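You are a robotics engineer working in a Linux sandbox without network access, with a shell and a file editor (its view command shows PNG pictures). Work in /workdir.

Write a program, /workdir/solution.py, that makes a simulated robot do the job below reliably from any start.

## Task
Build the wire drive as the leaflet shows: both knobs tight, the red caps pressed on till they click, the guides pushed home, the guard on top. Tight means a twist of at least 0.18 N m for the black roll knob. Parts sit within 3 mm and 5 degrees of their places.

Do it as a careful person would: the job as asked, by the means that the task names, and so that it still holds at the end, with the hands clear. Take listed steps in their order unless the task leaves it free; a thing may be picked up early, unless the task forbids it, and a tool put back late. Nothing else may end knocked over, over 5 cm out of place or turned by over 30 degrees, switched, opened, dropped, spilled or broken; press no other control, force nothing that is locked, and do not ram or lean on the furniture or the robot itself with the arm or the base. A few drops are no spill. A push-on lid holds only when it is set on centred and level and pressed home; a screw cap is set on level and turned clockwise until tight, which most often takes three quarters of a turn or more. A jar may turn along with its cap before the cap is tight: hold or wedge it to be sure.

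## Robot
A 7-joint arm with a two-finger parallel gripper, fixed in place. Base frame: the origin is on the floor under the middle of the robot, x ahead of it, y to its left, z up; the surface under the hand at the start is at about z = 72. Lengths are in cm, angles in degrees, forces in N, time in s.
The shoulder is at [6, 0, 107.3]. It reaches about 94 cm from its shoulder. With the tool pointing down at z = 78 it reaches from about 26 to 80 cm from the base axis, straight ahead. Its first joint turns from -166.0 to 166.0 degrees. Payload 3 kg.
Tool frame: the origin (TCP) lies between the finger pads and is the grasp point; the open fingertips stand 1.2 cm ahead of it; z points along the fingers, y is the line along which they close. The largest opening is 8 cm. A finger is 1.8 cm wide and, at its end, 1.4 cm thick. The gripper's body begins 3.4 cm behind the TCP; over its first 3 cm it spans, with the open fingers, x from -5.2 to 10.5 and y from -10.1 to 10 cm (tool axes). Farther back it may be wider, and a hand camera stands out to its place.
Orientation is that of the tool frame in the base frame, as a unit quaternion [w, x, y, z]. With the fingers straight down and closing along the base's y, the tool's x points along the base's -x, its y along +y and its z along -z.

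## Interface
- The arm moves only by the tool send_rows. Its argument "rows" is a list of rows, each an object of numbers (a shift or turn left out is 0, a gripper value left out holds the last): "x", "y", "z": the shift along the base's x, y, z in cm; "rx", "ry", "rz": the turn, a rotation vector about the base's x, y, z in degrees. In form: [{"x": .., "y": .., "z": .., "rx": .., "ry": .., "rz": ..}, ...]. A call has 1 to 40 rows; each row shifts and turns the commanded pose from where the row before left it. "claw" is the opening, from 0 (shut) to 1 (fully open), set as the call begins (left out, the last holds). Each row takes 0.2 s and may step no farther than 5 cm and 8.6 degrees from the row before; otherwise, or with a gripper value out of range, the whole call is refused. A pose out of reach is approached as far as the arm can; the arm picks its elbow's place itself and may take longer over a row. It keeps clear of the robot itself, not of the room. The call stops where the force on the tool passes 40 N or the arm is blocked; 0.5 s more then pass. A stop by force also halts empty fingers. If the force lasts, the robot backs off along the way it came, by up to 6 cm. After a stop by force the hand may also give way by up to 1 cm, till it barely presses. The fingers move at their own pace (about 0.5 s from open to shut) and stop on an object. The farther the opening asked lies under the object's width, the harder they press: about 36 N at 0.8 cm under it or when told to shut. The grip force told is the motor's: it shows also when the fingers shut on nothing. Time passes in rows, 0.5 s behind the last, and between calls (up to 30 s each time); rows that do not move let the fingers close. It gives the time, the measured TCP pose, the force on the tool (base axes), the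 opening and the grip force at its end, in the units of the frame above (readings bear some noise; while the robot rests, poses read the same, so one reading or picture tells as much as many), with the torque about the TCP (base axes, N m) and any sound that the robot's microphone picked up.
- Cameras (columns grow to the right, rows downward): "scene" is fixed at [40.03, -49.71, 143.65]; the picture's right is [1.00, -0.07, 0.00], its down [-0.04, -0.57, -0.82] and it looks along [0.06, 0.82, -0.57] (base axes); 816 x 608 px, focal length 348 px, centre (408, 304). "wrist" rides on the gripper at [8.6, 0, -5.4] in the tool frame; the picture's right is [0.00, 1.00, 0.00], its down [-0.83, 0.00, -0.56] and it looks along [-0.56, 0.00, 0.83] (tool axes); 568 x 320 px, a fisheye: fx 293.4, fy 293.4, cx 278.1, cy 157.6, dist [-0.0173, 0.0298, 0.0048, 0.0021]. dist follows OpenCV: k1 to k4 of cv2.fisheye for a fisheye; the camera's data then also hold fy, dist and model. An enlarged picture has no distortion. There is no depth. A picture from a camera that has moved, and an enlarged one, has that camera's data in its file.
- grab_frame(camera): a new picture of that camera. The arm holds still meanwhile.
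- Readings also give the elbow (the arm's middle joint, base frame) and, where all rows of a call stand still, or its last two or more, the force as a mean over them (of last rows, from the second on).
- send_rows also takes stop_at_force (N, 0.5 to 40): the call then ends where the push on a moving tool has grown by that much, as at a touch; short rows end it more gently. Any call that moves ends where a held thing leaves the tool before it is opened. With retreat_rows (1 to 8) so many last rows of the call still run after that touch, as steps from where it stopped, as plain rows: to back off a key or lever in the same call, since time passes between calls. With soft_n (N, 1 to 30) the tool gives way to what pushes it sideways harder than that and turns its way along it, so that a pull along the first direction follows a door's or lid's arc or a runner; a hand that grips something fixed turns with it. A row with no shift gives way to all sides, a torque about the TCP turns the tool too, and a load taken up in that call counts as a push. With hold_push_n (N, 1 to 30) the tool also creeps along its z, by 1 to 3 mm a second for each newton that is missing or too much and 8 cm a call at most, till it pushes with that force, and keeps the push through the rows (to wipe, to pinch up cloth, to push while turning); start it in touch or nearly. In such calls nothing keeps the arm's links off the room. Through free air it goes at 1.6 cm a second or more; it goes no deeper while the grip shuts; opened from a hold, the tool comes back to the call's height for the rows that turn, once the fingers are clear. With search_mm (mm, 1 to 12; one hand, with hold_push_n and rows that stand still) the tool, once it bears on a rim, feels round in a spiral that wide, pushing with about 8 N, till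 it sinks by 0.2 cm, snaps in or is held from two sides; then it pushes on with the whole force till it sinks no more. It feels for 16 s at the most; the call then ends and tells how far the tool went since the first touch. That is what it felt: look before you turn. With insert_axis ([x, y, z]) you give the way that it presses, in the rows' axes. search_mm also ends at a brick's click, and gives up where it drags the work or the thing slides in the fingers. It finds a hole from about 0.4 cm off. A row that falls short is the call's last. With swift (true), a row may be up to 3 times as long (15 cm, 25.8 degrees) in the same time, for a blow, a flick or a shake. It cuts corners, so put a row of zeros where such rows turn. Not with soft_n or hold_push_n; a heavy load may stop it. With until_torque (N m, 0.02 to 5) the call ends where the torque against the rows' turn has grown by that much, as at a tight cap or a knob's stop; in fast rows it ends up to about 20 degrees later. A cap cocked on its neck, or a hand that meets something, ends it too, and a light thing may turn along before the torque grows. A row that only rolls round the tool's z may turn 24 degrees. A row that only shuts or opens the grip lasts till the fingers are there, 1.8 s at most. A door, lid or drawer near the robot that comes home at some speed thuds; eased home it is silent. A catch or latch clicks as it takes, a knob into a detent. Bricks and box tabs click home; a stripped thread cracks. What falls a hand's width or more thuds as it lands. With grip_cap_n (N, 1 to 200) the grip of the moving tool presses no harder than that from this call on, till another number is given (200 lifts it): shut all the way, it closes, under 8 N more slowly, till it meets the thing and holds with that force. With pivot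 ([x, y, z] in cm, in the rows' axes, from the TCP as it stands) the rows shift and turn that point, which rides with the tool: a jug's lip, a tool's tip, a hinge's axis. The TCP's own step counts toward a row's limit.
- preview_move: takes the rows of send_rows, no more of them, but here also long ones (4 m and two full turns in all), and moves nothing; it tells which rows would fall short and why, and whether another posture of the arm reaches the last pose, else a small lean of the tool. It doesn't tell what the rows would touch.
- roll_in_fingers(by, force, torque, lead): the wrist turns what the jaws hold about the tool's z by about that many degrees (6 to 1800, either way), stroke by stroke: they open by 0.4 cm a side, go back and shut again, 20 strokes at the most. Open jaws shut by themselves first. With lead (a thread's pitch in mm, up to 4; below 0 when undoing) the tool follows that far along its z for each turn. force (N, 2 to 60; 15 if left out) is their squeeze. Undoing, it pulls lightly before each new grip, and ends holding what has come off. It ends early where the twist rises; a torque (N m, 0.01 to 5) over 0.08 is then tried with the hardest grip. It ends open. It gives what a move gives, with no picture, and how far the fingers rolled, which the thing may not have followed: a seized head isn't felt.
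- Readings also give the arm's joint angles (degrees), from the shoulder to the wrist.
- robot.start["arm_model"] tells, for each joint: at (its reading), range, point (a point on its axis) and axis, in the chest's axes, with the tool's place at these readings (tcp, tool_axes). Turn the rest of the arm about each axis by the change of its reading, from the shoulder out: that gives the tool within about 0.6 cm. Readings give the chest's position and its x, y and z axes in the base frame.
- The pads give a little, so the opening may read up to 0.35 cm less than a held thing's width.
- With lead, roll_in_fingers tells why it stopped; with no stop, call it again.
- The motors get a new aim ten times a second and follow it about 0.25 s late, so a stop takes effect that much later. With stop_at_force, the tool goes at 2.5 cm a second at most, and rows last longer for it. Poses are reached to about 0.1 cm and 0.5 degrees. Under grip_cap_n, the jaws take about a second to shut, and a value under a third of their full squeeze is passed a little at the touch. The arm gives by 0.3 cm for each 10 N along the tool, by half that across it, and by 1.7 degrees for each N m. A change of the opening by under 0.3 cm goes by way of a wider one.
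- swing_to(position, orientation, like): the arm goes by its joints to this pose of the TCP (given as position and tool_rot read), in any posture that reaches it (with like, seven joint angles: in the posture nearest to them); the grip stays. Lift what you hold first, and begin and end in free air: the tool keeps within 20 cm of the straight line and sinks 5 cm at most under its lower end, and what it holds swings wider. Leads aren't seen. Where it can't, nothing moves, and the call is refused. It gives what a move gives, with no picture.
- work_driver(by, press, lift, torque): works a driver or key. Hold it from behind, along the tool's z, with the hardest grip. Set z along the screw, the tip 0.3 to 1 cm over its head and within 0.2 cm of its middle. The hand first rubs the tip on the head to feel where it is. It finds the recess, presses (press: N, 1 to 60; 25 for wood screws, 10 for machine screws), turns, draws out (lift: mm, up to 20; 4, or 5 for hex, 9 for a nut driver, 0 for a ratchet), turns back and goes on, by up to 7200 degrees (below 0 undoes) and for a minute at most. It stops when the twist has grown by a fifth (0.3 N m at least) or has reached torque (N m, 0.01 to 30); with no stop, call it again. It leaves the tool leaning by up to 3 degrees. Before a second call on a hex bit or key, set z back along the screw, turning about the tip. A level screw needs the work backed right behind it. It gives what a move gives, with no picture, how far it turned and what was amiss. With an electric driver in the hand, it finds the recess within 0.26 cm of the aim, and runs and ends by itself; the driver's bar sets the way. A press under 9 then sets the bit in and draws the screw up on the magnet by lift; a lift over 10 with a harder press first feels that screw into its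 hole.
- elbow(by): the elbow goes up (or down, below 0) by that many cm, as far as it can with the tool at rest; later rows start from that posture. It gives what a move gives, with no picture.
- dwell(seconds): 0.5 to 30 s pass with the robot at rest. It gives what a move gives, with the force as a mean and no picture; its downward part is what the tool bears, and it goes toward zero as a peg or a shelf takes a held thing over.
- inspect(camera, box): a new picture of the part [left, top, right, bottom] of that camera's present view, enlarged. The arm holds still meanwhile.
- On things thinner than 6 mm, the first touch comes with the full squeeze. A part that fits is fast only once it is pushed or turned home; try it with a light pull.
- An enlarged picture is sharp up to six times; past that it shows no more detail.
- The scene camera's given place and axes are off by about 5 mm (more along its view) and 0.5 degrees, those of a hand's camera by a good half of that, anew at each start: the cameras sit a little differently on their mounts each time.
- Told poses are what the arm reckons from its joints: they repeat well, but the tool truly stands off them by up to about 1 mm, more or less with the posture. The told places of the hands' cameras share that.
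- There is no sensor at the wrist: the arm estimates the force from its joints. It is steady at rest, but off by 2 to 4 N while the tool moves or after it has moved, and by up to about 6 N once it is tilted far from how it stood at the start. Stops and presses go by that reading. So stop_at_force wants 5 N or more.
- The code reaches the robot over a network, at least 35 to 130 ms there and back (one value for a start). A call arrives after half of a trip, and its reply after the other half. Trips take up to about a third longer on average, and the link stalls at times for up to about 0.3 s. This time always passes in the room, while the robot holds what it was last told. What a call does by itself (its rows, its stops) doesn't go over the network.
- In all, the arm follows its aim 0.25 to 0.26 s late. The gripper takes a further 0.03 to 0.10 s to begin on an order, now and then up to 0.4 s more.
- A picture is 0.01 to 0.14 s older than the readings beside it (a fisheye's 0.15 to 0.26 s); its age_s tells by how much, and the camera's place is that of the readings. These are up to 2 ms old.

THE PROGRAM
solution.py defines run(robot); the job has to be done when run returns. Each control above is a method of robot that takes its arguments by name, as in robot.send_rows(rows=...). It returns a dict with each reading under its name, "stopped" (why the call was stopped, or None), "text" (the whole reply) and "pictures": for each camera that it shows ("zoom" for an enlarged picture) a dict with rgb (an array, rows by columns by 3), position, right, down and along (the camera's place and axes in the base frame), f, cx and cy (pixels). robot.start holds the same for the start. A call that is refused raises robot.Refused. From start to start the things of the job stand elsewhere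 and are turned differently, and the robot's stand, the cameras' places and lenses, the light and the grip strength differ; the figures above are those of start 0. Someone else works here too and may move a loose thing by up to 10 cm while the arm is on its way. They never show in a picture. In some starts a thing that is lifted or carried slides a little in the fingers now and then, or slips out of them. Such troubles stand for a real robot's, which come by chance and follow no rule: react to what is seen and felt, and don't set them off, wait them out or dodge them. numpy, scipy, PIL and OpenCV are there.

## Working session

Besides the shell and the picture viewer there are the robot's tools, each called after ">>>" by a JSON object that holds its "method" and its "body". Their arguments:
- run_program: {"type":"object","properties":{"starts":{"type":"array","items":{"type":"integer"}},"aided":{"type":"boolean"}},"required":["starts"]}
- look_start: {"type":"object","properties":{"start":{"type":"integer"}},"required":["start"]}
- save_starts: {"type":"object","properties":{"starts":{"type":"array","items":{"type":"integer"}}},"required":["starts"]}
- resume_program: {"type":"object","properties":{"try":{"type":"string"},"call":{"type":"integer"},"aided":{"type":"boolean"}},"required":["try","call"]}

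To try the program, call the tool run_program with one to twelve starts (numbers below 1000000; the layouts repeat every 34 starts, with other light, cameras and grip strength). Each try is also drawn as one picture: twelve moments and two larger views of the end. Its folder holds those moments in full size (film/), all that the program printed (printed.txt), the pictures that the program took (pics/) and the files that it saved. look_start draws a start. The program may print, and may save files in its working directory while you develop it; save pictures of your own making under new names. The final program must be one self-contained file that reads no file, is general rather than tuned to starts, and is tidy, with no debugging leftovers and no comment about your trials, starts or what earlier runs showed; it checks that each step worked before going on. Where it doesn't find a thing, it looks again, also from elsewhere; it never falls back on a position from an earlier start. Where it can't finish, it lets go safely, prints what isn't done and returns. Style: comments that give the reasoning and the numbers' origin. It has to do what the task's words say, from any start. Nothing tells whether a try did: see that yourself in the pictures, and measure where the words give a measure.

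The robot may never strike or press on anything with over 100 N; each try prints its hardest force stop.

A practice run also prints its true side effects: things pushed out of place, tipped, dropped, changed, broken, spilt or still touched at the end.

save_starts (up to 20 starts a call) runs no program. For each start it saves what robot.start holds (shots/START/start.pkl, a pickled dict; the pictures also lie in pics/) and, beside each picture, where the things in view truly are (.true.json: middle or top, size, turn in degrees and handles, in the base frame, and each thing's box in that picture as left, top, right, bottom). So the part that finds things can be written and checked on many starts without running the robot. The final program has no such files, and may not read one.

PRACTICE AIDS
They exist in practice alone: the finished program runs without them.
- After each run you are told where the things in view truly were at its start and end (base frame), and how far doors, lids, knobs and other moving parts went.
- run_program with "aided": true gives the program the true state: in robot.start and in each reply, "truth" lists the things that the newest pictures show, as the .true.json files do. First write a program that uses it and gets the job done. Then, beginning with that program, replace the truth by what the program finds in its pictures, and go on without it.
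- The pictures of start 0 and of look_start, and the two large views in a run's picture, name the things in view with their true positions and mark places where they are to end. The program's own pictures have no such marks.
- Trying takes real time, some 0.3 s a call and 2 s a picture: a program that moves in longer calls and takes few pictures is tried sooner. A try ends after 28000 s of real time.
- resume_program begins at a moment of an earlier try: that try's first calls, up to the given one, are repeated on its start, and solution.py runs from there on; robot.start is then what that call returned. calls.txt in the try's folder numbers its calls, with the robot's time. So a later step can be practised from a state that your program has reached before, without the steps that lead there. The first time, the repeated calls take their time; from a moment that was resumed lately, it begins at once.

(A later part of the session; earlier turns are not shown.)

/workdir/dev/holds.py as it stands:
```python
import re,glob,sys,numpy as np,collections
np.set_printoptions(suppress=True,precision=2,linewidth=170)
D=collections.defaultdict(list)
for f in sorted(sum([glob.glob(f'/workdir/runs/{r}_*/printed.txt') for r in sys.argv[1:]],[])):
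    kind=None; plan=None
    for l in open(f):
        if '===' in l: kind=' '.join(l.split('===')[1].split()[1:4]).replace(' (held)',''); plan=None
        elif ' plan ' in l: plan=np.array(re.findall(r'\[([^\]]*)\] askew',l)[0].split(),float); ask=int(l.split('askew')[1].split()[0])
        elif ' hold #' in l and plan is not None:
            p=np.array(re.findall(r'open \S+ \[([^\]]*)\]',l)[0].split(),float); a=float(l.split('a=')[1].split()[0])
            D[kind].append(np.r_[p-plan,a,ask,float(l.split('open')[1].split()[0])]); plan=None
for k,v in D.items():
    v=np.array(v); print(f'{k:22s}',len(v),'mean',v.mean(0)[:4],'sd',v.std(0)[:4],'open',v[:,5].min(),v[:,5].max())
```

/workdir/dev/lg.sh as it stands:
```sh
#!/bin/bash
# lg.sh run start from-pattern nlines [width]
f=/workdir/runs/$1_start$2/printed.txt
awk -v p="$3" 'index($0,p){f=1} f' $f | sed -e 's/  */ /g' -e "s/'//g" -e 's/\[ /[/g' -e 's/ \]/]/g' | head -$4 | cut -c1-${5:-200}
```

>>> {"method": "run_program", "body": {"starts": [68,70,76,77,80,86]}}

```text
start 68: the program ran to its end; ended at 979 s after 765 calls; force stops 3, the hardest at 45 N; side effects: none; picture: runs/021_start68/film.png
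truly, at the start (base frame, cm): wire drive housing middle [55.1, 27.3, 78.1], turned -44.0 degrees; brass thrust washer middle [26.4, 37.4, 74.2], turned -45.0 degrees; blue drive roll middle [38.5, 24.2, 72.6], turned -100.0 degrees; black pressure roll middle [61.4, -2.2, 73.5], turned -11.0 degrees; brass thrust washer middle [32.4, 31.5, 74.2], turned -45.0 degrees; blue drive roll middle [22.7, 33.6, 73.2], turned 32.0 degrees; black pressure roll middle [48.7, 6.0, 72.6], turned -73.0 degrees; white inlet guide middle [40.8, 51.4, 73.9], turned 45.0 degrees; brass outlet guide middle [65.6, 8.2, 73.9], turned -135.0 degrees; brass guide block middle [25.8, 42.2, 75.1], turned -10.0 degrees; amber guard middle [73.5, 15.7, 75.2], turned -45.0 degrees; black roll knob middle [42.4, 15.7, 73.4], turned 50.0 degrees; red axle cap middle [66.2, 37.1, 72.7], turned 63.0 degrees; black roll knob middle [61.9, 38.7, 73.4], turned 35.0 degrees; red axle cap middle [58.0, 10.6, 73.9], turned -73.0 degrees; guard board middle [68.5, 10.8, 73.1], turned -45.0 degrees
truly, at the end (base frame, cm): wire drive housing middle [55.7, 27.0, 78.1], turned -8.0 degrees; blue drive roll middle [58.3, 21.7, 79.2], turned 52.0 degrees; black pressure roll middle [59.0, 25.7, 79.2], turned 54.0 degrees; blue drive roll middle [51.6, 22.6, 79.2], turned -8.0 degrees; black pressure roll middle [52.2, 26.6, 79.2], turned -46.0 degrees; white inlet guide middle [48.0, 25.2, 79.2], turned -116.0 degrees; brass outlet guide middle [62.5, 23.1, 79.2], turned -114.0 degrees; brass guide block middle [55.3, 24.2, 79.1], turned -8.0 degrees; amber guard middle [55.2, 24.2, 84.4], turned -8.0 degrees; black roll knob middle [51.6, 22.6, 81.2], turned 91.0 degrees; red axle cap middle [58.9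, 25.7, 80.5], turned 62.0 degrees; black roll knob middle [58.4, 21.7, 81.2], turned 26.0 degrees; red axle cap middle [52.2, 26.7, 80.5], turned -69.0 degrees; guard board middle [68.6, 10.8, 73.1], turned -45.0 degrees; roll board middle [35.6, 42.0, 73.3], turned -45.0 degrees; wire drive leaflet middle [80.8, 45.6, 85.3], turned -56.0 degrees
                                                                                                                                                                                                                                                                                                                                                                                                                                                                                                                                                                                                                                                                                                                                                                                                                                                                                                                                                                                                                                                                                                                                                                                                                                                                                                                                                                                                                                                                                                                                                                                                                                                                                                                                                                                                                                                                                                                                                                                                                                                                                                                                  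                                                                                                                                                                                                                   
END 14 done; [(3, 'the hand did not get there'), (3, 'the hand did not get there'), (3, 'the hand did not get there'), (3, 'the housing has moved'), (10, 'it does not go in'), (11, 'the fingers missed it'), (11, 'the fingers missed it')]

start 70: the program ran to its end; ended at 760 s after 587 calls; force stops 0; side effects: none; picture: runs/021_start70/film.png
truly, at the start (base frame, cm): wire drive housing middle [53.6, 22.1, 78.1], turned -46.0 degrees; brass thrust washer middle [21.4, 34.3, 74.2], turned -48.0 degrees; blue drive roll middle [39.3, 17.1, 72.6], turned 117.0 degrees; black pressure roll middle [43.8, 5.6, 72.6], turned 100.0 degrees; brass thrust washer middle [27.0, 28.1, 74.2], turned -48.0 degrees; blue drive roll middle [60.3, 35.0, 72.6], turned -47.0 degrees; black pressure roll middle [54.2, -5.9, 72.6], turned -80.0 degrees; white inlet guide middle [36.5, 47.5, 73.9], turned 42.0 degrees; brass outlet guide middle [62.2, 3.7, 73.9], turned -135.0 degrees; brass guide block middle [42.8, 56.6, 73.9], turned 59.0 degrees; amber guard middle [70.0, 11.3, 75.2], turned -45.0 degrees; black roll knob middle [42.6, 37.2, 74.6], turned -19.0 degrees; red axle cap middle [58.1, -11.6, 72.7], turned -140.0 degrees; black roll knob middle [31.9, 21.4, 73.3], turned -139.0 degrees; red axle cap middle [48.6, 7.6, 72.7], turned 37.0 degrees; roll board middle [31.6, 37.9, 73.3], turned -48.0 degrees
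truly, at the end (base frame, cm): wire drive housing middle [53.4, 22.0, 78.1], turned -48.0 degrees; blue drive roll middle [47.5, 21.3, 79.2], turned -169.0 degrees; black pressure roll middle [55.0, 19.0, 79.2], turned 86.0 degrees; blue drive roll middle [52.0, 16.3, 79.2], turned -169.0 degrees; black pressure roll middle [50.5, 24.0, 79.2], turned -85.0 degrees; brass outlet guide middle [62.2, 3.7, 73.9], turned -135.0 degrees; brass guide block middle [51.2, 20.1, 79.1], turned 132.0 degrees; amber guard middle [70.0, 11.3, 75.2], turned -45.0 degrees; black roll knob middle [47.5, 21.3, 81.2], turned -12.0 degrees; red axle cap middle [50.5, 24.0, 80.5], turned -136.0 degrees; black roll knob middle [52.0, 16.2, 81.2], turned 165.0 degrees; red axle cap middle [30.7, 36.5, 74.1], turned -162.0 degrees; roll board middle [31.6, 37.9, 73.3], turned -48.0 degrees; folded blue t-shirt middle [14.8, 59.7, 74.9], turned -44.0 degrees; folded blue t-shirt middle [14.8, 60.4, 72.9], turned -46.0 degrees; wire drive leaflet middle [70.8, 49.7, 85.3], turned -44.0 degrees
                                                                                                                                                                                                                                                                                                                                                                                                                                                                                                                                                                                                                                                                                                                                                                                                                                                                                                                                                                                                                                                                                                                                                                                                                                                                                                                                                              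                                                                                                                                                                                                                                                                                                                                                                                                                                                                                                                                                                                                                                                                                                                                                                                                                                                                                                                                                                                                                                                            
END 10 done; [(10, 'it is no longer there'), (10, 'it is no longer there'), (10, 'it is no longer there'), (10, 'it is no longer there'), (10, 'it is no longer there')]

start 76: the program ran to its end; ended at 364 s after 241 calls; force stops 0; side effects: none; picture: runs/021_start76/film.png
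truly, at the start (base frame, cm): wire drive housing middle [25.3, 54.6, 78.1], turned 0.0 degrees; brass thrust washer middle [-2.7, 40.5, 74.2], turned 0.0 degrees; blue drive roll middle [-6.6, 53.3, 73.8], turned -57.0 degrees; black pressure roll middle [34.5, 36.0, 72.6], turned -170.0 degrees; brass thrust washer middle [5.7, 40.5, 74.2], turned 0.0 degrees; blue drive roll middle [5.6, 57.1, 73.8], turned -177.0 degrees; black pressure roll middle [39.1, 46.4, 73.8], turned -49.0 degrees; white inlet guide middle [-2.3, 60.6, 73.9], turned 90.0 degrees; brass outlet guide middle [46.3, 46.6, 73.9], turned -90.0 degrees; brass guide block middle [12.1, 36.6, 73.9], turned 178.0 degrees; amber guard middle [46.5, 57.5, 75.2], turned 0.0 degrees; black roll knob middle [0.0, 56.4, 74.6], turned -76.0 degrees; red axle cap middle [55.5, 35.3, 72.9], turned 20.0 degrees; black roll knob middle [12.5, 62.9, 73.4], turned -5.0 degrees; red axle cap middle [46.7, 32.9, 72.7], turned -84.0 degrees; guard board middle [46.5, 50.5, 73.1], turned 0.0 degrees
truly, at the end (base frame, cm): wire drive housing middle [25.3, 54.6, 78.1], turned 0.0 degrees; brass thrust washer middle [14.2, 40.1, 72.2], turned 25.0 degrees; blue drive roll middle [-6.6, 53.3, 73.8], turned -57.0 degrees; black pressure roll middle [34.5, 36.0, 72.6], turned -170.0 degrees; brass thrust washer middle [21.9, 49.7, 78.4], turned -105.0 degrees; blue drive roll middle [5.6, 57.1, 73.8], turned -177.0 degrees; black pressure roll middle [39.1, 46.4, 73.8], turned -49.0 degrees; white inlet guide middle [-2.3, 60.6, 73.9], turned 90.0 degrees; brass outlet guide middle [46.3, 46.6, 73.9], turned -90.0 degrees; brass guide block middle [25.3, 51.7, 79.1], turned -179.0 degrees; amber guard middle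 [46.5, 57.5, 75.2], turned 0.0 degrees; black roll knob middle [0.0, 56.4, 74.6], turned -76.0 degrees; red axle cap middle [55.5, 35.3, 72.9], turned 20.0 degrees; black roll knob middle [12.5, 62.9, 73.4], turned -5.0 degrees; red axle cap middle [46.7, 32.9, 72.7], turned -84.0 degrees; guard board middle [46.5, 50.5, 73.1], turned 0.0 degrees
                                                                                                                                                                                                                                                                                                                                                                                                                                                                                                                                                                                                                                                                                                                                                                                                                                                                                                                                                                                                                                                                                                                                                                                                                                                                                                                                                                                                                                                                                                                                                                                                                                                                                                                                                                                                                                                                                                                                                                                                                                                                                                                                  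                                                                                                                                                                                                                                                         
END 2 done; [(0, 'it does not go in'), (2, 'it slipped in the fingers'), (2, 'it was not found'), (2, 'the hand cannot get at it'), (2, 'the hand cannot get at it'), (2, 'the hand cannot get at it')]

start 77: the program ran to its end; ended at 1292 s after 1066 calls; force stops 0; side effects: none; picture: runs/021_start77/film.png
truly, at the start (base frame, cm): wire drive housing middle [66.9, 32.8, 78.1], turned 37.0 degrees; brass thrust washer middle [40.8, 43.8, 74.2], turned -45.0 degrees; blue drive roll middle [61.1, 66.1, 72.6], turned 84.0 degrees; black pressure roll middle [79.2, 3.2, 73.8], turned -47.0 degrees; brass thrust washer middle [46.7, 37.9, 74.2], turned -45.0 degrees; blue drive roll middle [52.8, 46.8, 73.8], turned -172.0 degrees; black pressure roll middle [67.1, 9.4, 72.6], turned 33.0 degrees; white inlet guide middle [55.4, 57.7, 73.9], turned 44.0 degrees; brass outlet guide middle [80.9, 14.2, 73.9], turned -132.0 degrees; brass guide block middle [49.2, 54.3, 75.1], turned 92.0 degrees; amber guard middle [88.4, 22.2, 75.2], turned -42.0 degrees; black roll knob middle [65.1, 58.6, 73.4], turned 79.0 degrees; red axle cap middle [62.1, 13.7, 72.7], turned 100.0 degrees; black roll knob middle [46.1, 31.2, 73.4], turned 164.0 degrees; red axle cap middle [61.2, 18.2, 72.7], turned 4.0 degrees; short square tube offcut middle [-17.0, 41.0, 106.1], turned -135.0 degrees
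truly, at the end (base frame, cm): wire drive housing middle [67.1, 32.9, 78.1], turned 35.0 degrees; blue drive roll middle [72.7, 30.9, 79.2], turned -145.0 degrees; black pressure roll middle [70.4, 34.2, 79.2], turned 148.0 degrees; blue drive roll middle [67.2, 27.0, 79.2], turned -145.0 degrees; black pressure roll middle [64.9, 30.3, 79.2], turned -76.0 degrees; white inlet guide middle [62.9, 26.4, 79.2], turned 130.0 degrees; brass outlet guide middle [45.9, 42.8, 73.9], turned -180.0 degrees; brass guide block middle [68.8, 30.6, 79.1], turned 35.0 degrees; amber guard middle [88.4, 22.2, 75.2], turned -42.0 degrees; black roll knob middle [67.2, 27.0, 81.2], turned 176.0 degrees; red axle cap middle [70.4, 34.2, 80.5], turned 115.0 degrees; black roll knob middle [72.8, 30.9, 81.2], turned -158.0 degrees; red axle cap middle [64.9, 30.3, 80.7], turned -10.0 degrees; roll board middle [51.1, 47.7, 73.3], turned -44.0 degrees; folded blue t-shirt middle [32.4, 70.3, 74.9], turned -44.0 degrees; folded blue t-shirt middle [32.5, 71.0, 72.9], turned -46.0 degrees
                                                                                                                                                                                                                                                                                                                                                                                                                                                                                                                                                                                                                                                                                                                                                                                                                                                                                                                                                                                                                                                                                                                                                                                                                                                                                                                                                                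                                                                                                                                                                                                                                                                                                                                                                                                                                                                                                                                                                                                                                                                                                                                                                                                                                                                                                                                                                                                                                              
END 12 done; [(4, 'the hand did not get there'), (11, 'it has shifted in the fingers'), (11, 'it does not go in'), (11, 'it has shifted in the fingers'), (11, 'it does not go in')]

start 80: the program ran to its end; ended at 129 s after 39 calls; force stops 0; side effects: none; picture: runs/021_start80/film.png
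truly, at the start (base frame, cm): wire drive housing middle [24.0, 53.5, 78.1], turned 0.0 degrees; brass thrust washer middle [-2.5, 39.3, 74.2], turned -2.0 degrees; blue drive roll middle [16.1, 33.8, 72.6], turned -150.0 degrees; black pressure roll middle [50.7, 35.4, 72.6], turned -127.0 degrees; brass thrust washer middle [5.9, 39.0, 74.2], turned -2.0 degrees; blue drive roll middle [1.8, 51.6, 73.8], turned -103.0 degrees; black pressure roll middle [25.4, 40.5, 72.6], turned -47.0 degrees; white inlet guide middle [-1.4, 59.3, 73.9], turned 88.0 degrees; brass outlet guide middle [46.9, 47.5, 73.9], turned -92.0 degrees; brass guide block middle [13.4, 52.7, 72.5], turned 63.0 degrees; amber guard middle [47.5, 58.4, 75.2], turned -2.0 degrees; black roll knob middle [-0.7, 67.0, 73.4], turned -98.0 degrees; red axle cap middle [27.4, 65.9, 72.7], turned -83.0 degrees; black roll knob middle [2.6, 33.7, 73.4], turned -122.0 degrees; red axle cap middle [35.6, 57.2, 72.7], turned -158.0 degrees; roll board middle [2.0, 49.1, 73.3], turned -2.0 degrees
truly, at the end (base frame, cm): wire drive housing middle [24.0, 53.5, 78.1], turned 0.0 degrees; blue drive roll middle [16.1, 33.8, 72.6], turned -150.0 degrees; black pressure roll middle [50.7, 35.4, 72.6], turned -127.0 degrees; brass thrust washer middle [5.9, 39.0, 74.2], turned -2.0 degrees; blue drive roll middle [1.8, 51.6, 73.8], turned -103.0 degrees; black pressure roll middle [25.4, 40.5, 72.6], turned -47.0 degrees; brass outlet guide middle [46.9, 47.5, 73.9], turned -92.0 degrees; brass guide block middle [13.4, 52.7, 72.5], turned 63.0 degrees; amber guard middle [47.5, 58.4, 75.2], turned -2.0 degrees; black roll knob middle [-0.7, 67.0, 73.4], turned -98.0 degrees; red axle cap middle [27.4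, 65.9, 72.7], turned -83.0 degrees; black roll knob middle [2.6, 33.7, 73.4], turned -122.0 degrees; red axle cap middle [35.6, 57.2, 72.7], turned -158.0 degrees; roll board middle [2.0, 49.1, 73.3], turned -2.0 degrees; guard board middle [47.2, 51.4, 73.1], turned -2.0 degrees; wire drive leaflet middle [31.3, 82.9, 85.3], turned 6.0 degrees
                                                                                                                                                                                                                                                                                                                                                                                                                                                                                                                                                                                                                                                                                                                                                                                                                                                                                                                                                                                                                                                                                                                                                                                                                                                                                                                                                                                                                                                                                                                                                                                                                                                                                                                                                                                                                                                                                                                                                                                                                                                                                                                                    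                                                                                                                                                                                                                                                                                            
END 0 done; [(0, 'it is no longer there'), (0, 'it is no longer there'), (0, 'it is no longer there'), (0, 'it is no longer there'), (0, 'it is no longer there')]

start 86: the program ran to its end; ended at 881 s after 668 calls; force stops 0; side effects: none; picture: runs/021_start86/film.png
truly, at the start (base frame, cm): wire drive housing middle [53.5, 29.9, 78.1], turned -40.0 degrees; brass thrust washer middle [26.7, 37.6, 74.2], turned -45.0 degrees; blue drive roll middle [33.1, 49.5, 73.8], turned 70.0 degrees; black pressure roll middle [42.5, 18.0, 72.6], turned 41.0 degrees; brass thrust washer middle [32.7, 31.7, 74.2], turned -45.0 degrees; blue drive roll middle [29.7, 24.9, 72.6], turned -63.0 degrees; black pressure roll middle [64.5, 0.9, 73.8], turned 110.0 degrees; white inlet guide middle [41.2, 51.6, 73.9], turned 45.0 degrees; brass outlet guide middle [66.6, 12.0, 73.9], turned -144.0 degrees; brass guide block middle [45.0, 60.1, 73.9], turned 131.0 degrees; amber guard middle [75.6, 18.2, 75.2], turned -54.0 degrees; black roll knob middle [53.9, 52.0, 73.8], turned 146.0 degrees; red axle cap middle [51.7, 7.7, 72.7], turned 137.0 degrees; black roll knob middle [39.1, 22.7, 73.4], turned -92.0 degrees; red axle cap middle [68.2, 4.5, 73.9], turned -19.0 degrees; guard board middle [69.9, 14.2, 73.1], turned -54.0 degrees
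truly, at the end (base frame, cm): wire drive housing middle [53.1, 29.8, 78.1], turned -44.0 degrees; blue drive roll middle [47.2, 28.6, 79.2], turned -44.0 degrees; black pressure roll middle [54.9, 26.8, 79.2], turned 23.0 degrees; blue drive roll middle [52.1, 23.9, 79.2], turned -164.0 degrees; black pressure roll middle [50.0, 31.5, 79.2], turned -152.0 degrees; white inlet guide middle [45.8, 32.8, 79.2], turned 61.0 degrees; brass outlet guide middle [56.3, 22.6, 79.2], turned -153.0 degrees; brass guide block middle [51.0, 27.7, 79.1], turned 136.0 degrees; amber guard middle [51.0, 27.7, 84.4], turned -44.0 degrees; black roll knob middle [47.2, 28.6, 81.2], turned -50.0 degrees; red axle cap middle [54.9, 26.8, 80.5], turned -95.0 degrees; black roll knob middle [52.1, 23.9, 81.2], turned -61.0 degrees; red axle cap middle [50.0, 31.5, 80.5], turned 11.0 degrees; roll board middle [36.8, 41.7, 73.3], turned -45.0 degrees; guard board middle [69.9, 14.2, 73.1], turned -54.0 degrees; wire drive leaflet middle [73.4, 49.7, 85.3], turned -42.0 degrees
                                                                                                                                                                                                                                                                                                                                                                                                                                                                                                                                                                                                                                                                                                                                                                                                                                                                                                                                                                                                                                                                                                                                                                                                                                                                                                                                                                           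                                                                                                                                                                                                                                                                                                                                                                                                                                                                                                                                                                                                                                                                                                                                                                                                                                                                                                                                                                                                                                                                                                                                          
END 14 done; [(7, 'it slipped in the fingers'), (7, 'it is no longer there')]
```

```bash
cd /workdir; grep -n "SETBACK" runs/021_start68/printed.txt | head; dev/lg.sh 021 68 "=== 3" 50 210
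```

```text
65:[ 141.0] SETBACK the hand did not get there
73:[ 149.5] SETBACK the hand did not get there
81:[ 158.8] SETBACK the hand did not get there
105:[ 182.5] SETBACK the housing has moved
713:[ 786.8] SETBACK it does not go in
775:[ 849.5] SETBACK the fingers missed it
788:[ 863.8] SETBACK the fingers missed it
[137.8] === 3 blue drive roll 
[141.0] send_rows n=12 {claw: 1.0} -> [41.01 23.04 84.35] err [3.791 0.12 1.674] F [5.9 0.1 -0.5] M [0.06, -0.07, -0.09] op 8.0 | [stops so far: 1, the hardest at 45 N, stopped in row 11: the force on the tool 
[141.0] SETBACK the hand did not get there
blue drive roll: the hand did not get there; trying again
[141.0] === 3 blue drive roll 
[143.5] send_rows n=4 {stop_at_force: 20} -> [40.93 23.09 89.17] err [0.009 0.052 -0.03] F [0.4 -2.7 -1.1] M [0.24, -0.06, 0.03] op 8.0 | [stops so far: 1, the hardest at 45 N]
[145.8] send_rows n=8 {claw: 1.0} -> [38.18 22.36 82.66] err [-0.07 -0.018 -0.016] F [2.3 -1.4 2.] M [0.1, 0.17, 0.2] op 8.0 | [stops so far: 1, the hardest at 45 N]
[145.8] found #26 0.8s [(bluroll, 0.84, [37.08, 23.21, 72.54], 0)]
[145.8] plan 2.67 [37.083 23.209 73.372] yaw 10 lean 0 [0. -0.001 0.83] askew 0 1.4s
[149.5] send_rows n=10 {claw: np.float64(0.6125)} -> [37.43 22.89 79.49] err [0.347 -0.319 1.118] F [2.8 -1.6 2.8] M [0.16, 0.19, 0.1] op 4.9 | [stops so far: 2, the hardest at 45 N, stopped in row 8: the force
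[149.5] SETBACK the hand did not get there
blue drive roll: the hand did not get there; trying again
[149.5] === 3 blue drive roll 
[153.3] send_rows n=6 {stop_at_force: 20} -> [37.35 22.9 87.52] err [-0.038 -0.014 0.114] F [1.6 -1.4 -0.1] M [0.09, 0.06, 0.02] op 4.9 | [stops so far: 2, the hardest at 45 N]
[155.0] send_rows n=5 {claw: 1.0} -> [35.36 23.13 82.75] err [-0.021 -0.005 0.061] F [2.8 -1.1 0.7] M [0.09, 0.25, 0.17] op 8.0 | [stops so far: 2, the hardest at 45 N]
[155.0] found #27 2.1s [(bluroll, 0.78, [37.09, 23.15, 72.54], 0)]
[155.0] plan 2.66 [37.09 23.146 73.375] yaw 10 lean 0 [0. 0. 0.83] askew 0 2.7s
[158.8] send_rows n=3 {claw: np.float64(0.6125)} -> [36.25 23.17 80.76] err [-0.84 0.024 2.385] F [2.1 -1.3 1.4] M [0.01, 0.22, 0.17] op 4.9 | [stops so far: 3, the hardest at 45 N, stopped in row 3: the force 
[158.8] SETBACK the hand did not get there
blue drive roll: the hand did not get there; trying again
[158.8] === 3 blue drive roll 
[162.6] send_rows n=6 {stop_at_force: 20} -> [36.31 23.16 88.7] err [0.06 -0.01 -0.06] F [1.6 -2. 0.7] M [0.12, 0.07, 0.0] op 4.9 | [stops so far: 3, the hardest at 45 N]
[165.2] send_rows n=9 {claw: 1.0} -> [22.09 32.06 83.28] err [-0.009 -0.025 -0.024] F [3.1 -1.9 1.] M [0.29, 0.16, 0.12] op 8.0 | [stops so far: 3, the hardest at 45 N]
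[165.2] found #28 1.7s [(bluroll, 0.82, [21.75, 33.31, 72.53], 0)]
[165.2] plan 2.89 [21.748 33.313 73.361] yaw 65 lean 0 [-0. -0. 0.83] askew 0 2.3s
[168.7] send_rows n=3 {claw: np.float64(0.6125)} -> [21.75 33.27 78.3] err [0.002 -0.043 -0.061] F [1.8 -1.8 1.1] M [0.12, 0.17, 0.19] op 4.9 | [stops so far: 3, the hardest at 45 N]
[168.7] found #29 0.1s [(bluroll, 0.79, [21.76, 33.34, 72.57], 0)]
[169.7] send_rows n=1 {} -> [21.78 33.27 77.2] err [0.019 -0.063 0.003] F [3.1 -3. 1.8] M [0.29, 0.26, 0.15] op 4.9 | [stops so far: 3, the hardest at 45 N]
[171.9] send_rows n=8 {stop_at_force: 8} -> [21.84 33.27 73.41] err [0.079 -0.063 0.013] F [2.8 -1.2 1.5] M [0.12, 0.2, -0.03] op 4.9 | [stops so far: 3, the hardest at 45 N]
[173.0] send_rows n=1 {claw: 0.0} -> [21.79 33.34 73.41] err [0.013 0.02 0.01] F [3. -1.1 1.7] M [0.09, 0.21, 0.04] op 3.94 | [stops so far: 3, the hardest at 45 N]
[174.0] send_rows n=2 {} -> [21.79 33.28 75.39] err [0.02 -0.048 -0.002] F [1.9 -1.5 0.] M [0.12, 0.03, 0.11] op 3.94 | [stops so far: 3, the hardest at 45 N]
[175.0] send_rows n=2 {} -> [21.78 33.26 78.44] err [0.032 -0.053 0.079] F [1.5 -0.3 -0.1] M [0.01, 0.08, 0.1] op 3.94 | [stops so far: 3, the hardest at 45 N]
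[175.0] hold #30 a=0.77 open 3.94 [0.063 0.005 0.776] axis [-0.005 0.002 -1.] spin -155.2
[175.0] grip 23.2
[175.0] seating 4.16 yaw 25 drop 0.17
[178.7] send_rows n=14 {} -> [49.25 26.14 87.72] err [0.008 0.004 -0.054] F [1.8 -0.7 0.1] M [0.06, 0.22, 0.14] op 3.94 | [stops so far: 3, the hardest at 45 N]
[178.7] hold #31 a=0.86 open 3.94 [0.055 0.001 0.781] axis [-0.001 0.002 -1.] spin -155.3
[178.7] shape DRIVE a=0.32 [54.022 23.176 78.229] [-0.1 0. -31.3] 0.3 s
[178.7] housing #31 False a=0.32 [53.035 25.232 78.229] [-0.1 0. -44.4]
[180.3] send_rows n=2 {} -> [49.2 26.11 93.76] err [-0.044 -0.026 -0.003] F [1.9 -1.4 -1.7] M [0.17, 0.15, 0.0] op 3.94 | [stops so far: 3, the hardest at 45 N]
[182.5] send_rows n=7 {} -> [44.21 20.32 100.77] err [0.019 0.015 -0.015] F [1.3 -1.5 0.4] M [0.21, 0.1, 0.1] op 3.94 | [stops so far: 3, the hardest at 45 N]
[182.5] shape DRIVE a=0.77 [55.43 24.333 78.153] [-0.3 0.2 -5.1] 2.7 s
[182.5] SETBACK the housing has moved
blue drive roll: the housing has moved; trying again
[182.5] === 3 blue drive roll (held)
[186.0] send_rows n=1 {stop_at_force: 15} -> [44.22 20.33 100.76] err [0.025 0.022 -0.022] F [1.4 -1.6 -0.] M [0.18, 0.08, 0.13] op 3.94 | [stops so far: 3, the hardest at 45 N]
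[186.8] send_rows n=1 {stop_at_force: 20} -> [44.22 20.32 100.76] err [0.02 0.008 -0.017] F [1.2 -1.6 -0.1] M [0.17, 0.09, 0.13] op 3.94 | [stops so far: 3, the hardest at 45 N]
[186.8] seating 2.06 yaw 25 drop 0.17
[188.5] send_rows n=5 {} -> [51.9 22.68 87.73] err [-0.03 0.035 0.012] F [0.5 -2.5 0.7] M [0.15, 0.03, 0.12] op 3.94 | [stops so far: 3, the hardest at 45 N]
[188.5] hold #33 a=0.89 open 3.94 [0.06 0.002 0.779] axis [-0.002 -0. -1.] spin -155.5
```

```bash
cd /workdir; cat > dev/lg.sh <<'E'
#!/bin/bash
# lg.sh run start from-pattern nlines [width]  (plain moves are left out unless ALL=1)
f=/workdir/runs/$1_start$2/printed.txt
awk -v p="$3" 'index($0,p){f=1} f' $f | sed -e 's/  */ /g' -e "s/'//g" -e 's/\[ /[/g' -e 's/ \]/]/g' -e 's/stops so far: [0-9]*, the hardest at [0-9]* N,* *//' -e 's/np.float64//g' -e 's/: the force on the tool changed.*//' -e 's/ M \[[^]]*\]//' -e 's/send_rows //' | grep -v '| \[\]$' | grep -v "trying again" | head -$4 | cut -c1-${5:-200}
E
dev/lg.sh 021 68 "=== 10" 95 150
```

```text
[706.0] === 10 red axle cap 
[708.2] found #76 1.1s [(redcap, 0.69, [66.24, 37.13, 72.63], 0)]
[708.2] plan 1.23 [66.266 37.152 73.458] yaw 40 lean 5 [-0.039 0. 0.828] askew 5 1.5s
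[711.0] found #77 0.1s [(redcap, 0.71, [66.21, 37.14, 72.63], 0)]
[717.3] hold #78 a=0.83 open 1.73 [0.062 0.009 0.734] axis [0.076 -0.003 -0.997] spin -139.9
[717.3] grip 23.1
[717.3] seating 0.54 yaw 35 drop 0.0
[719.7] hold #79 a=0.90 open 1.73 [0.029 0.004 0.761] axis [0.078 -0.002 -0.997] spin -139.9
[719.7] housing #79 True a=0.82 [55.312 24.171 78.201] [-0.2 0. -8.2]
[722.2] hold #80 a=0.86 open 1.73 [0.069 0.008 0.732] axis [0.074 -0.003 -0.997] spin -139.9
[722.2] housing #80 True a=0.68 [55.348 24.222 78.201] [-0.2 0. -8.1]
[724.9] proud 1.13 F [2.5 0. 1.4]
[727.4] n=11 {stop_at_force: 8} -> [59.14 25.84 81.97] err [0.024 0.004 0.666] F [1.2 -1.8 3.5] op 1.73 | [stopped in row 9
[727.4] hold #81 a=0.90 open 1.73 [0.111 0.011 0.699] axis [-0.039 -0.006 -0.999] spin -140.0
[727.4] proud 0.79 F [1.2 -1.8 3.5]
[732.4] proud 1.15 F [0.3 -1.6 0.8]
[734.9] n=11 {stop_at_force: 8} -> [59.24 25.87 82.03] err [0.035 0.067 0.749] F [2.5 -2.2 1.9] op 1.71 | [stopped in row 9
[734.9] hold #82 a=0.85 open 1.71 [0.143 0.01 0.658] axis [-0.185 -0.017 -0.983] spin -139.6
[734.9] proud 0.87 F [2.5 -2.2 1.9]
[740.2] proud 1.14 F [1.2 -1.8 2.]
[742.5] n=11 {stop_at_force: 8} -> [59.05 25.84 82.04] err [0.067 0.02 0.782] F [1.7 -1.3 2.7] op 1.71 | [stopped in row 8
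[742.5] hold #83 a=0.88 open 1.71 [0.171 0.012 0.63] axis [-0.241 -0.012 -0.97] spin -139.3
[742.5] proud 0.9 F [1.7 -1.3 2.7]
[747.6] proud 1.06 F [1.5 0. 1.1]
[749.7] n=10 {stop_at_force: 8} -> [59.07 25.95 82.1] err [0.027 0.073 0.841] F [2.1 -0.5 2.1] op 1.71 | [stopped in row 7
[749.7] hold #84 a=0.88 open 1.71 [0.173 0.012 0.628] axis [-0.241 -0.012 -0.97] spin -139.3
[749.7] proud 0.96 F [2.1 -0.5 2.1]
[754.8] proud 1.08 F [3.7 -1. 1.2]
[757.0] n=10 {stop_at_force: 8} -> [58.88 25.69 81.91] err [-0.091 -0.032 0.675] F [2.3 -1.5 2.5] op 1.71 | [stopped in row 8
[757.0] hold #85 a=0.90 open 1.71 [0.174 0.011 0.628] axis [-0.243 -0.011 -0.97] spin -139.3
[757.0] proud 0.76 F [2.3 -1.5 2.5]
[762.1] proud 1.18 F [2. -2.5 0.3]
[764.3] n=11 {stop_at_force: 8} -> [59.16 25.76 82.1] err [0.008 0.032 0.899] F [1.6 -1.5 2.1] op 1.71 | [stopped in row 8
[764.3] hold #86 a=0.89 open 1.71 [0.176 0.012 0.627] axis [-0.244 -0.012 -0.97] spin -139.2
[764.3] proud 0.96 F [1.6 -1.5 2.1]
[769.5] proud 1.09 F [2.3 -0.2 0.8]
[771.5] n=10 {stop_at_force: 8} -> [58.87 25.79 81.96] err [-0.011 -0.063 0.71] F [1.9 -0.9 2.9] op 1.71 | [stopped in row 7
[771.5] hold #87 a=0.89 open 1.71 [0.177 0.011 0.626] axis [-0.244 -0.011 -0.97] spin -139.2
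[771.5] proud 0.82 F [1.9 -0.9 2.9]
[776.5] proud 1.13 F [0.8 -1.4 -0.5]
[778.5] n=11 {stop_at_force: 8} -> [59.06 25.96 82.1] err [-0.008 -0.005 0.858] F [1.5 -1.2 2.7] op 1.71 | [stopped in row 7
[778.5] hold #88 a=0.88 open 1.71 [0.173 0.01 0.628] axis [-0.244 -0.011 -0.97] spin -139.2
[778.5] proud 0.96 F [1.5 -1.2 2.7]
[783.6] proud 1.04 F [1.7 0.4 2.8]
[785.8] n=10 {stop_at_force: 8} -> [59.07 25.57 82.1] err [0.045 -0.001 0.831] F [1.6 -0.3 3.] op 1.71 | [stopped in row 8
[785.8] hold #89 a=0.88 open 1.71 [0.172 0.012 0.629] axis [-0.244 -0.011 -0.97] spin -139.2
[785.8] proud 0.95 F [1.6 -0.3 3.]
[786.8] SETBACK it does not go in
[786.8] === 10 red axle cap (held)
[799.9] put down [61.546 3.726 73.851]
[799.9] === 10 red axle cap 
[803.4] found #90 1.5s [(braguide, 0.8, [65.7, 8.17, 73.94], 90), (redcap, 0.78, [61.61, 3.88, 73.83], 0)]
[803.4] plan 1.21 [61.61 3.912 74.661] yaw 85 lean 5 [-0.039 -0. 0.828] askew 5 1.9s
[808.2] found #91 0.1s [(redcap, 0.75, [61.56, 3.93, 73.84], 0)]
[814.5] hold #92 a=0.89 open 1.73 [0.15 0.004 0.759] axis [0.081 0.002 -0.997] spin -159.9
[814.5] grip 22.9
[814.5] seating 0.52 yaw 33 drop 0.0
[817.4] hold #93 a=0.92 open 1.73 [0.117 -0. 0.787] axis [0.082 0.004 -0.997] spin -159.9
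[817.4] housing #93 True a=0.81 [55.271 24.188 78.2] [-0.2 0. -8.3]
[819.9] hold #94 a=0.88 open 1.73 [0.15 0.005 0.761] axis [0.079 0.001 -0.997] spin -159.9
[819.9] housing #94 True a=0.76 [55.314 24.216 78.2] [-0.2 0. -8.1]
[821.8] proud 1.14 F [0.8 -1.6 1.9]
[824.6] proud 0.23 F [-3.3 -2.1 6.1]
[828.1] housing #95 True a=0.59 [55.26 24.195 78.2] [-0.2 0. -8.2]
[828.1] seated #95 a=0.84 [-0.038 -0.017 0.238] [0.1 0.9 -0.]
[835.8] n=13 {stop_at_force: 13} -> [58.89 25.7 82.46] err [-0.027 -0.028 0.869] F [0.7 -0.3 3.4] op 0.0 | [heard: snap, stopped in row 11
[837.8] pressed True snap
[837.8] housing #96 True a=0.57 [55.29 24.242 78.2] [-0.2 0. -8.2]
[837.8] seated #96 a=0.76 [-0.028 -0.017 0.066] [-0.4 -0.1 0.]
[837.8] === 11 white inlet guide 
[840.5] found #97 0.2s [(whiguide, 0.84, [40.03, 51.85, 73.95], 90)]
[840.5] plan 2.42 [38.726 53.163 74.765] yaw -225 lean 15 [1.574 -0. 1.268] askew 75 0.5s
[843.9] found #98 0.1s [(whiguide, 0.74, [39.99, 51.8, 73.95], 90)]
[849.5] SETBACK the fingers missed it
[849.5] === 11 white inlet guide 
[855.2] found #99 0.9s [(whiguide, 0.78, [39.99, 51.81, 73.95], 90)]
[855.2] plan 2.43 [38.698 53.124 74.765] yaw -226 lean 15 [1.574 -0.001 1.268] askew 75 1.2s
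[858.2] found #100 0.1s [(whiguide, 0.74, [39.97, 51.8, 73.95], 90)]
[863.8] SETBACK the fingers missed it
[863.8] === 11 white inlet guide 
[871.5] found #101 0.3s [(whiguide, 0.76, [40.01, 51.78, 73.95], 90)]
[871.5] plan 2.42 [38.707 53.097 74.769] yaw -225 lean 15 [1.574 0. 1.268] askew 75 0.6s
[876.0] found #102 0.3s [(whiguide, 0.75, [39.96, 51.79, 73.95], 90)]
[882.5] hold #103 a=0.82 open 1.38 [1.641 0.013 1.349] axis [-0.977 -0.006 -0.214] spin 180.0
[882.5] grip 23.0
[882.5] seating 1.41 yaw -180 drop 0.0
[885.0] hold #104 a=0.76 open 1.38 [1.551 0. 1.438] axis [-0.971 -0.002 -0.237] spin 180.0
[885.0] housing #104 True a=0.77 [55.219 24.108 78.183] [-0.2 -0. -8.2]
[887.2] hold #105 a=0.83 open 1.38 [1.481 0.003 1.48] axis [-0.972 -0.002 -0.233] spin 180.0
[887.2] housing #105 True a=0.82 [55.235 24.151 78.183] [-0.2 -0. -8.2]
[888.5] proud 1.94 F [1.6 -1.5 0.3]
[891.1] proud 0.15 F [0.2 0.5 -2.1]
[893.3] n=8 {stop_at_force: 13} -> [46.25 25.4 80.17] err [-0.753 0.109 -0.065] F [0.8 0.5 1.] op 1.38 | [stopped in row 8
[896.3] housing #106 True a=0.69 [55.231 24.182 78.183] [-0.2 -0. -8.]
[896.3] seated #106 a=0.58 [-0.006 -0.012 -0.061] [-0.2 -0.7 0.]
```

```bash
cd /workdir; python3 dev/holds.py 021; for s in 70 77 86; do echo "## $s"; awk '/=== /{f=($0~/cap/)} f' runs/021_start$s/printed.txt | grep "===\|hold #\|proud\|seated\|pressed\|plan\|SETBACK\|housing #\|seating" | sed -e 's/  */ /g' -e 's/\[ /[/g' -e 's/ \]/]/g' -e 's/ spin.*//' | cut -c1-110 | head -48; done
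```

```text
brass guide block      5 mean [-0.13  0.01  0.09  0.78] sd [0.1  0.01 0.13 0.03] open 0.93 0.97
brass thrust washer    10 mean [-0.08  0.   -0.01  0.83] sd [0.05 0.   0.09 0.03] open 2.62 2.7
blue drive roll        10 mean [ 0.05  0.   -0.04  0.75] sd [0.05 0.   0.04 0.05] open 3.9 3.94
black roll knob        15 mean [-0.07 -0.    0.02  0.7 ] sd [0.11 0.01 0.13 0.09] open 2.42 2.5
black pressure roll    10 mean [-0.03  0.01  0.01  0.83] sd [0.06 0.03 0.05 0.07] open 3.84 3.97
red axle cap           9 mean [ 0.08  0.   -0.08  0.87] sd [0.08 0.01 0.07 0.02] open 1.68 1.73
white inlet guide      7 mean [-0.07  0.    0.07  0.71] sd [0.1  0.01 0.22 0.12] open 1.34 1.38
brass outlet guide     16 mean [0.02 0.01 0.02 0.78] sd [0.05 0.01 0.08 0.02] open 1.35 1.38
amber guard            2 mean [-0.04 -0.01 -0.01  0.77] sd [0.07 0.   0.02 0.01] open 2.08 2.1
## 70
[636.7] === 9 red axle cap 
[639.7] plan 0.93 [58.115 -11.666 73.456] yaw 30 lean 0 [-0. -0. 0.83] askew 0 4.4s
[652.2] hold #82 a=0.86 open 1.69 [0.076 0.001 0.847] axis [-0.005 0.002 -1.]
[652.2] seating 0.4 yaw 83 drop 0.0
[655.7] hold #83 a=0.85 open 1.69 [0.011 -0.009 0.903] axis [-0.003 0.011 -1.]
[655.7] housing #83 True a=0.75 [51.306 20.045 78.133] [-0.1 -0.2 -48.4]
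[658.2] hold #84 a=0.85 open 1.69 [0.037 -0.004 0.879] axis [-0.003 0.007 -1.]
[658.2] housing #84 True a=0.68 [51.289 20.096 78.133] [-0.1 -0.2 -48.5]
[660.0] proud 1.12 F [-0.6 -0.1 1.2]
[663.1] hold #85 a=0.66 open 1.69 [0.073 -0. 0.846] axis [-0.003 0.006 -1.]
[663.1] proud 0.25 F [-1.6 -2.4 2.8]
[666.3] housing #86 True a=0.59 [51.342 20.115 78.133] [-0.1 -0.2 -48.4]
[666.3] seated #86 a=0.67 [-0.004 -0.031 0.242] [-0.6 0.8 -0.]
[675.7] pressed True snap
[675.7] housing #87 True a=0.58 [51.311 20.115 78.133] [-0.1 -0.2 -48.5]
[675.7] seated #87 a=0.70 [-0.009 -0.033 0.077] [0.1 0.5 -0.]
[675.7] === 10 red axle cap 
[677.6] plan 67.76 [48.564 7.405 73.627] yaw 75 lean 25 [0.254 0. 0.924] askew 155 1.6s
[681.8] SETBACK it is no longer there
[681.8] === 10 red axle cap 
[694.0] plan 67.5 [42.961 12.491 73.669] yaw -100 lean 50 [-0.575 -0. 0.862] askew 130 4.1s
[707.0] hold #94 a=0.87 open 1.68 [-0.67 -0.007 0.858] axis [-0.845 -0.009 0.535]
[721.6] === 10 red axle cap 
[723.9] plan 38.16 [30.618 36.783 74.921] yaw -251 lean 50 [-0.459 0.001 0.766] askew 40 0.9s
[727.3] SETBACK it is no longer there
[727.3] === 10 red axle cap 
[733.8] plan 38.16 [30.642 36.863 74.923] yaw -253 lean 50 [-0.459 0.001 0.766] askew 40 1.5s
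[737.4] SETBACK it is no longer there
[737.4] === 10 red axle cap 
[745.2] plan 38.15 [30.603 36.757 74.924] yaw -252 lean 50 [-0.459 0.001 0.766] askew 40 0.9s
[749.4] SETBACK it is no longer there
[749.4] === 10 red axle cap 
[756.4] plan 38.15 [30.597 36.746 74.922] yaw -252 lean 50 [-0.459 0.001 0.766] askew 40 0.8s
[759.7] SETBACK it is no longer there
 if sum(n==len(b.bench.done) for n,_ in SETBACKS)>=MAXSET: raise KeyError("too many setbacks")
## 77
[684.8] === 9 red axle cap 
[688.3] plan 1.44 [61.014 18.022 73.457] yaw 90 lean 5 [0.039 0. 0.828] askew 5 2.2s
[699.6] hold #82 a=0.88 open 1.73 [0.189 0.006 0.773] axis [-0.091 0.013 -0.996]
[699.6] seating 0.53 yaw 40 drop 0.0
[701.9] hold #83 a=0.90 open 1.73 [0.159 -0.002 0.806] axis [-0.094 0.014 -0.996]
[701.9] housing #83 True a=0.87 [68.414 30.476 78.087] [-0.3 0.1 35.6]
[704.3] hold #84 a=0.93 open 1.73 [0.168 0.002 0.794] axis [-0.093 0.014 -0.996]
[704.3] housing #84 True a=0.65 [68.459 30.464 78.087] [-0.3 0.1 35.7]
[705.3] proud 1.11 F [2. 0.5 -0.3]
[708.0] proud 0.2 F [0.5 -2.5 3.]
[711.4] housing #85 True a=0.58 [68.479 30.43 78.087] [-0.3 0.1 35.5]
[711.4] seated #85 a=0.76 [-0.022 -0.017 0.194] [-0.7 0.9 -0.]
[720.8] pressed True snap
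[720.8] housing #86 True a=0.58 [68.456 30.473 78.087] [-0.3 0.1 35.5]
[720.8] seated #86 a=0.79 [-0.025 -0.014 0.206] [-0.8 0.7 -0.]
[720.8] === 10 red axle cap 
[723.9] plan 0.83 [61.986 13.748 73.458] yaw 60 lean 0 [-0. 0. 0.83] askew 0 2.3s
[734.0] hold #89 a=0.86 open 1.7 [0.014 0.004 0.775] axis [-0.009 0.001 -1.]
[734.0] seating 0.32 yaw 40 drop 0.0
[737.2] hold #90 a=0.90 open 1.7 [-0.01 -0.003 0.798] axis [-0.009 0.002 -1.]
[737.2] housing #90 True a=0.83 [68.524 30.379 78.082] [-0.3 0.1 35.6]
[739.5] hold #91 a=0.89 open 1.7 [-0.001 0.001 0.787] axis [-0.009 0.001 -1.]
[739.5] housing #91 True a=0.77 [68.468 30.49 78.082] [-0.3 0.1 35.6]
[740.5] proud 1.04 F [1.9 0.6 0.3]
[743.1] proud 0.26 F [0.5 -1.9 0.9]
[746.0] housing #92 True a=0.57 [68.528 30.421 78.082] [-0.3 0.1 35.9]
[746.0] seated #92 a=0.68 [-0.036 -0.009 0.191] [-1.1 0.3 0.]
[755.8] pressed True snap
[755.8] housing #93 True a=0.54 [68.618 30.529 78.082] [-0.3 0.1 36.1]
[755.8] seated #93 a=0.64 [-0.031 0.005 0.071] [-0.3 -1.3 0.]
## 86
[688.8] === 9 red axle cap 
[691.1] plan 1.05 [68.198 4.521 74.658] yaw -10 lean 0 [-0. 0. 0.83] askew 0 3.0s
[701.6] hold #87 a=0.90 open 1.7 [0.09 -0. 0.65] axis [-0.011 -0.005 -1.]
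[701.6] seating 0.49 yaw 65 drop 0.0
[704.4] hold #88 a=0.92 open 1.7 [0.057 -0.005 0.681] axis [-0.013 -0.004 -1.]
[704.4] housing #88 True a=0.85 [51.138 27.588 78.144] [-0.3 0.3 -44.1]
[706.9] hold #89 a=0.88 open 1.7 [0.084 -0.001 0.656] axis [-0.012 -0.004 -1.]
[706.9] housing #89 True a=0.69 [51.175 27.643 78.144] [-0.3 0.3 -44.]
[711.3] proud 1.11 F [0.1 -1. -0.4]
[714.1] proud 0.23 F [0.4 -0.5 1.6]
[717.5] housing #90 True a=0.59 [51.118 27.612 78.144] [-0.3 0.3 -44.3]
[717.5] seated #90 a=0.80 [-0.001 -0.046 0.214] [-0.8 0.6 -0.]
[727.2] pressed True snap
[727.2] housing #91 True a=0.52 [51.079 27.605 78.144] [-0.3 0.3 -44.4]
[727.2] seated #91 a=0.87 [-0.02 -0.043 0.105] [-0.5 0.5 -0.]
[727.2] === 10 red axle cap 
[729.6] plan 1.17 [51.674 7.725 73.458] yaw 50 lean 0 [-0. 0. 0.83] askew 0 0.9s
[738.6] hold #94 a=0.89 open 1.7 [0.121 -0.007 0.697] axis [-0.009 0. -1.]
[738.6] seating 0.58 yaw -137 drop 0.0
[743.1] hold #95 a=0.86 open 1.7 [0.124 -0.012 0.704] axis [-0.013 0.004 -1.]
[743.1] housing #95 True a=0.76 [51.129 27.621 78.172] [-0.2 0.1 -44.2]
[745.7] hold #96 a=0.86 open 1.7 [0.125 -0.009 0.698] axis [-0.011 0.002 -1.]
[745.7] housing #96 True a=0.54 [51.09 27.602 78.172] [-0.2 0.1 -44.1]
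[746.8] proud 1.08 F [1.1 0.8 0.5]
[749.5] proud 0.23 F [4.2 0. 4.8]
[752.9] housing #97 True a=0.51 [51.108 27.617 78.172] [-0.2 0.1 -44.3]
[752.9] seated #97 a=0.69 [0.025 0.03 0.171] [1. -0.1 0.]
[763.0] pressed True snap
[763.0] housing #98 True a=0.49 [51.119 27.611 78.173] [-0.2 0.1 -44.]
[763.0] seated #98 a=0.65 [0.027 0.023 0.023] [-0.1 -0.6 0.]
```

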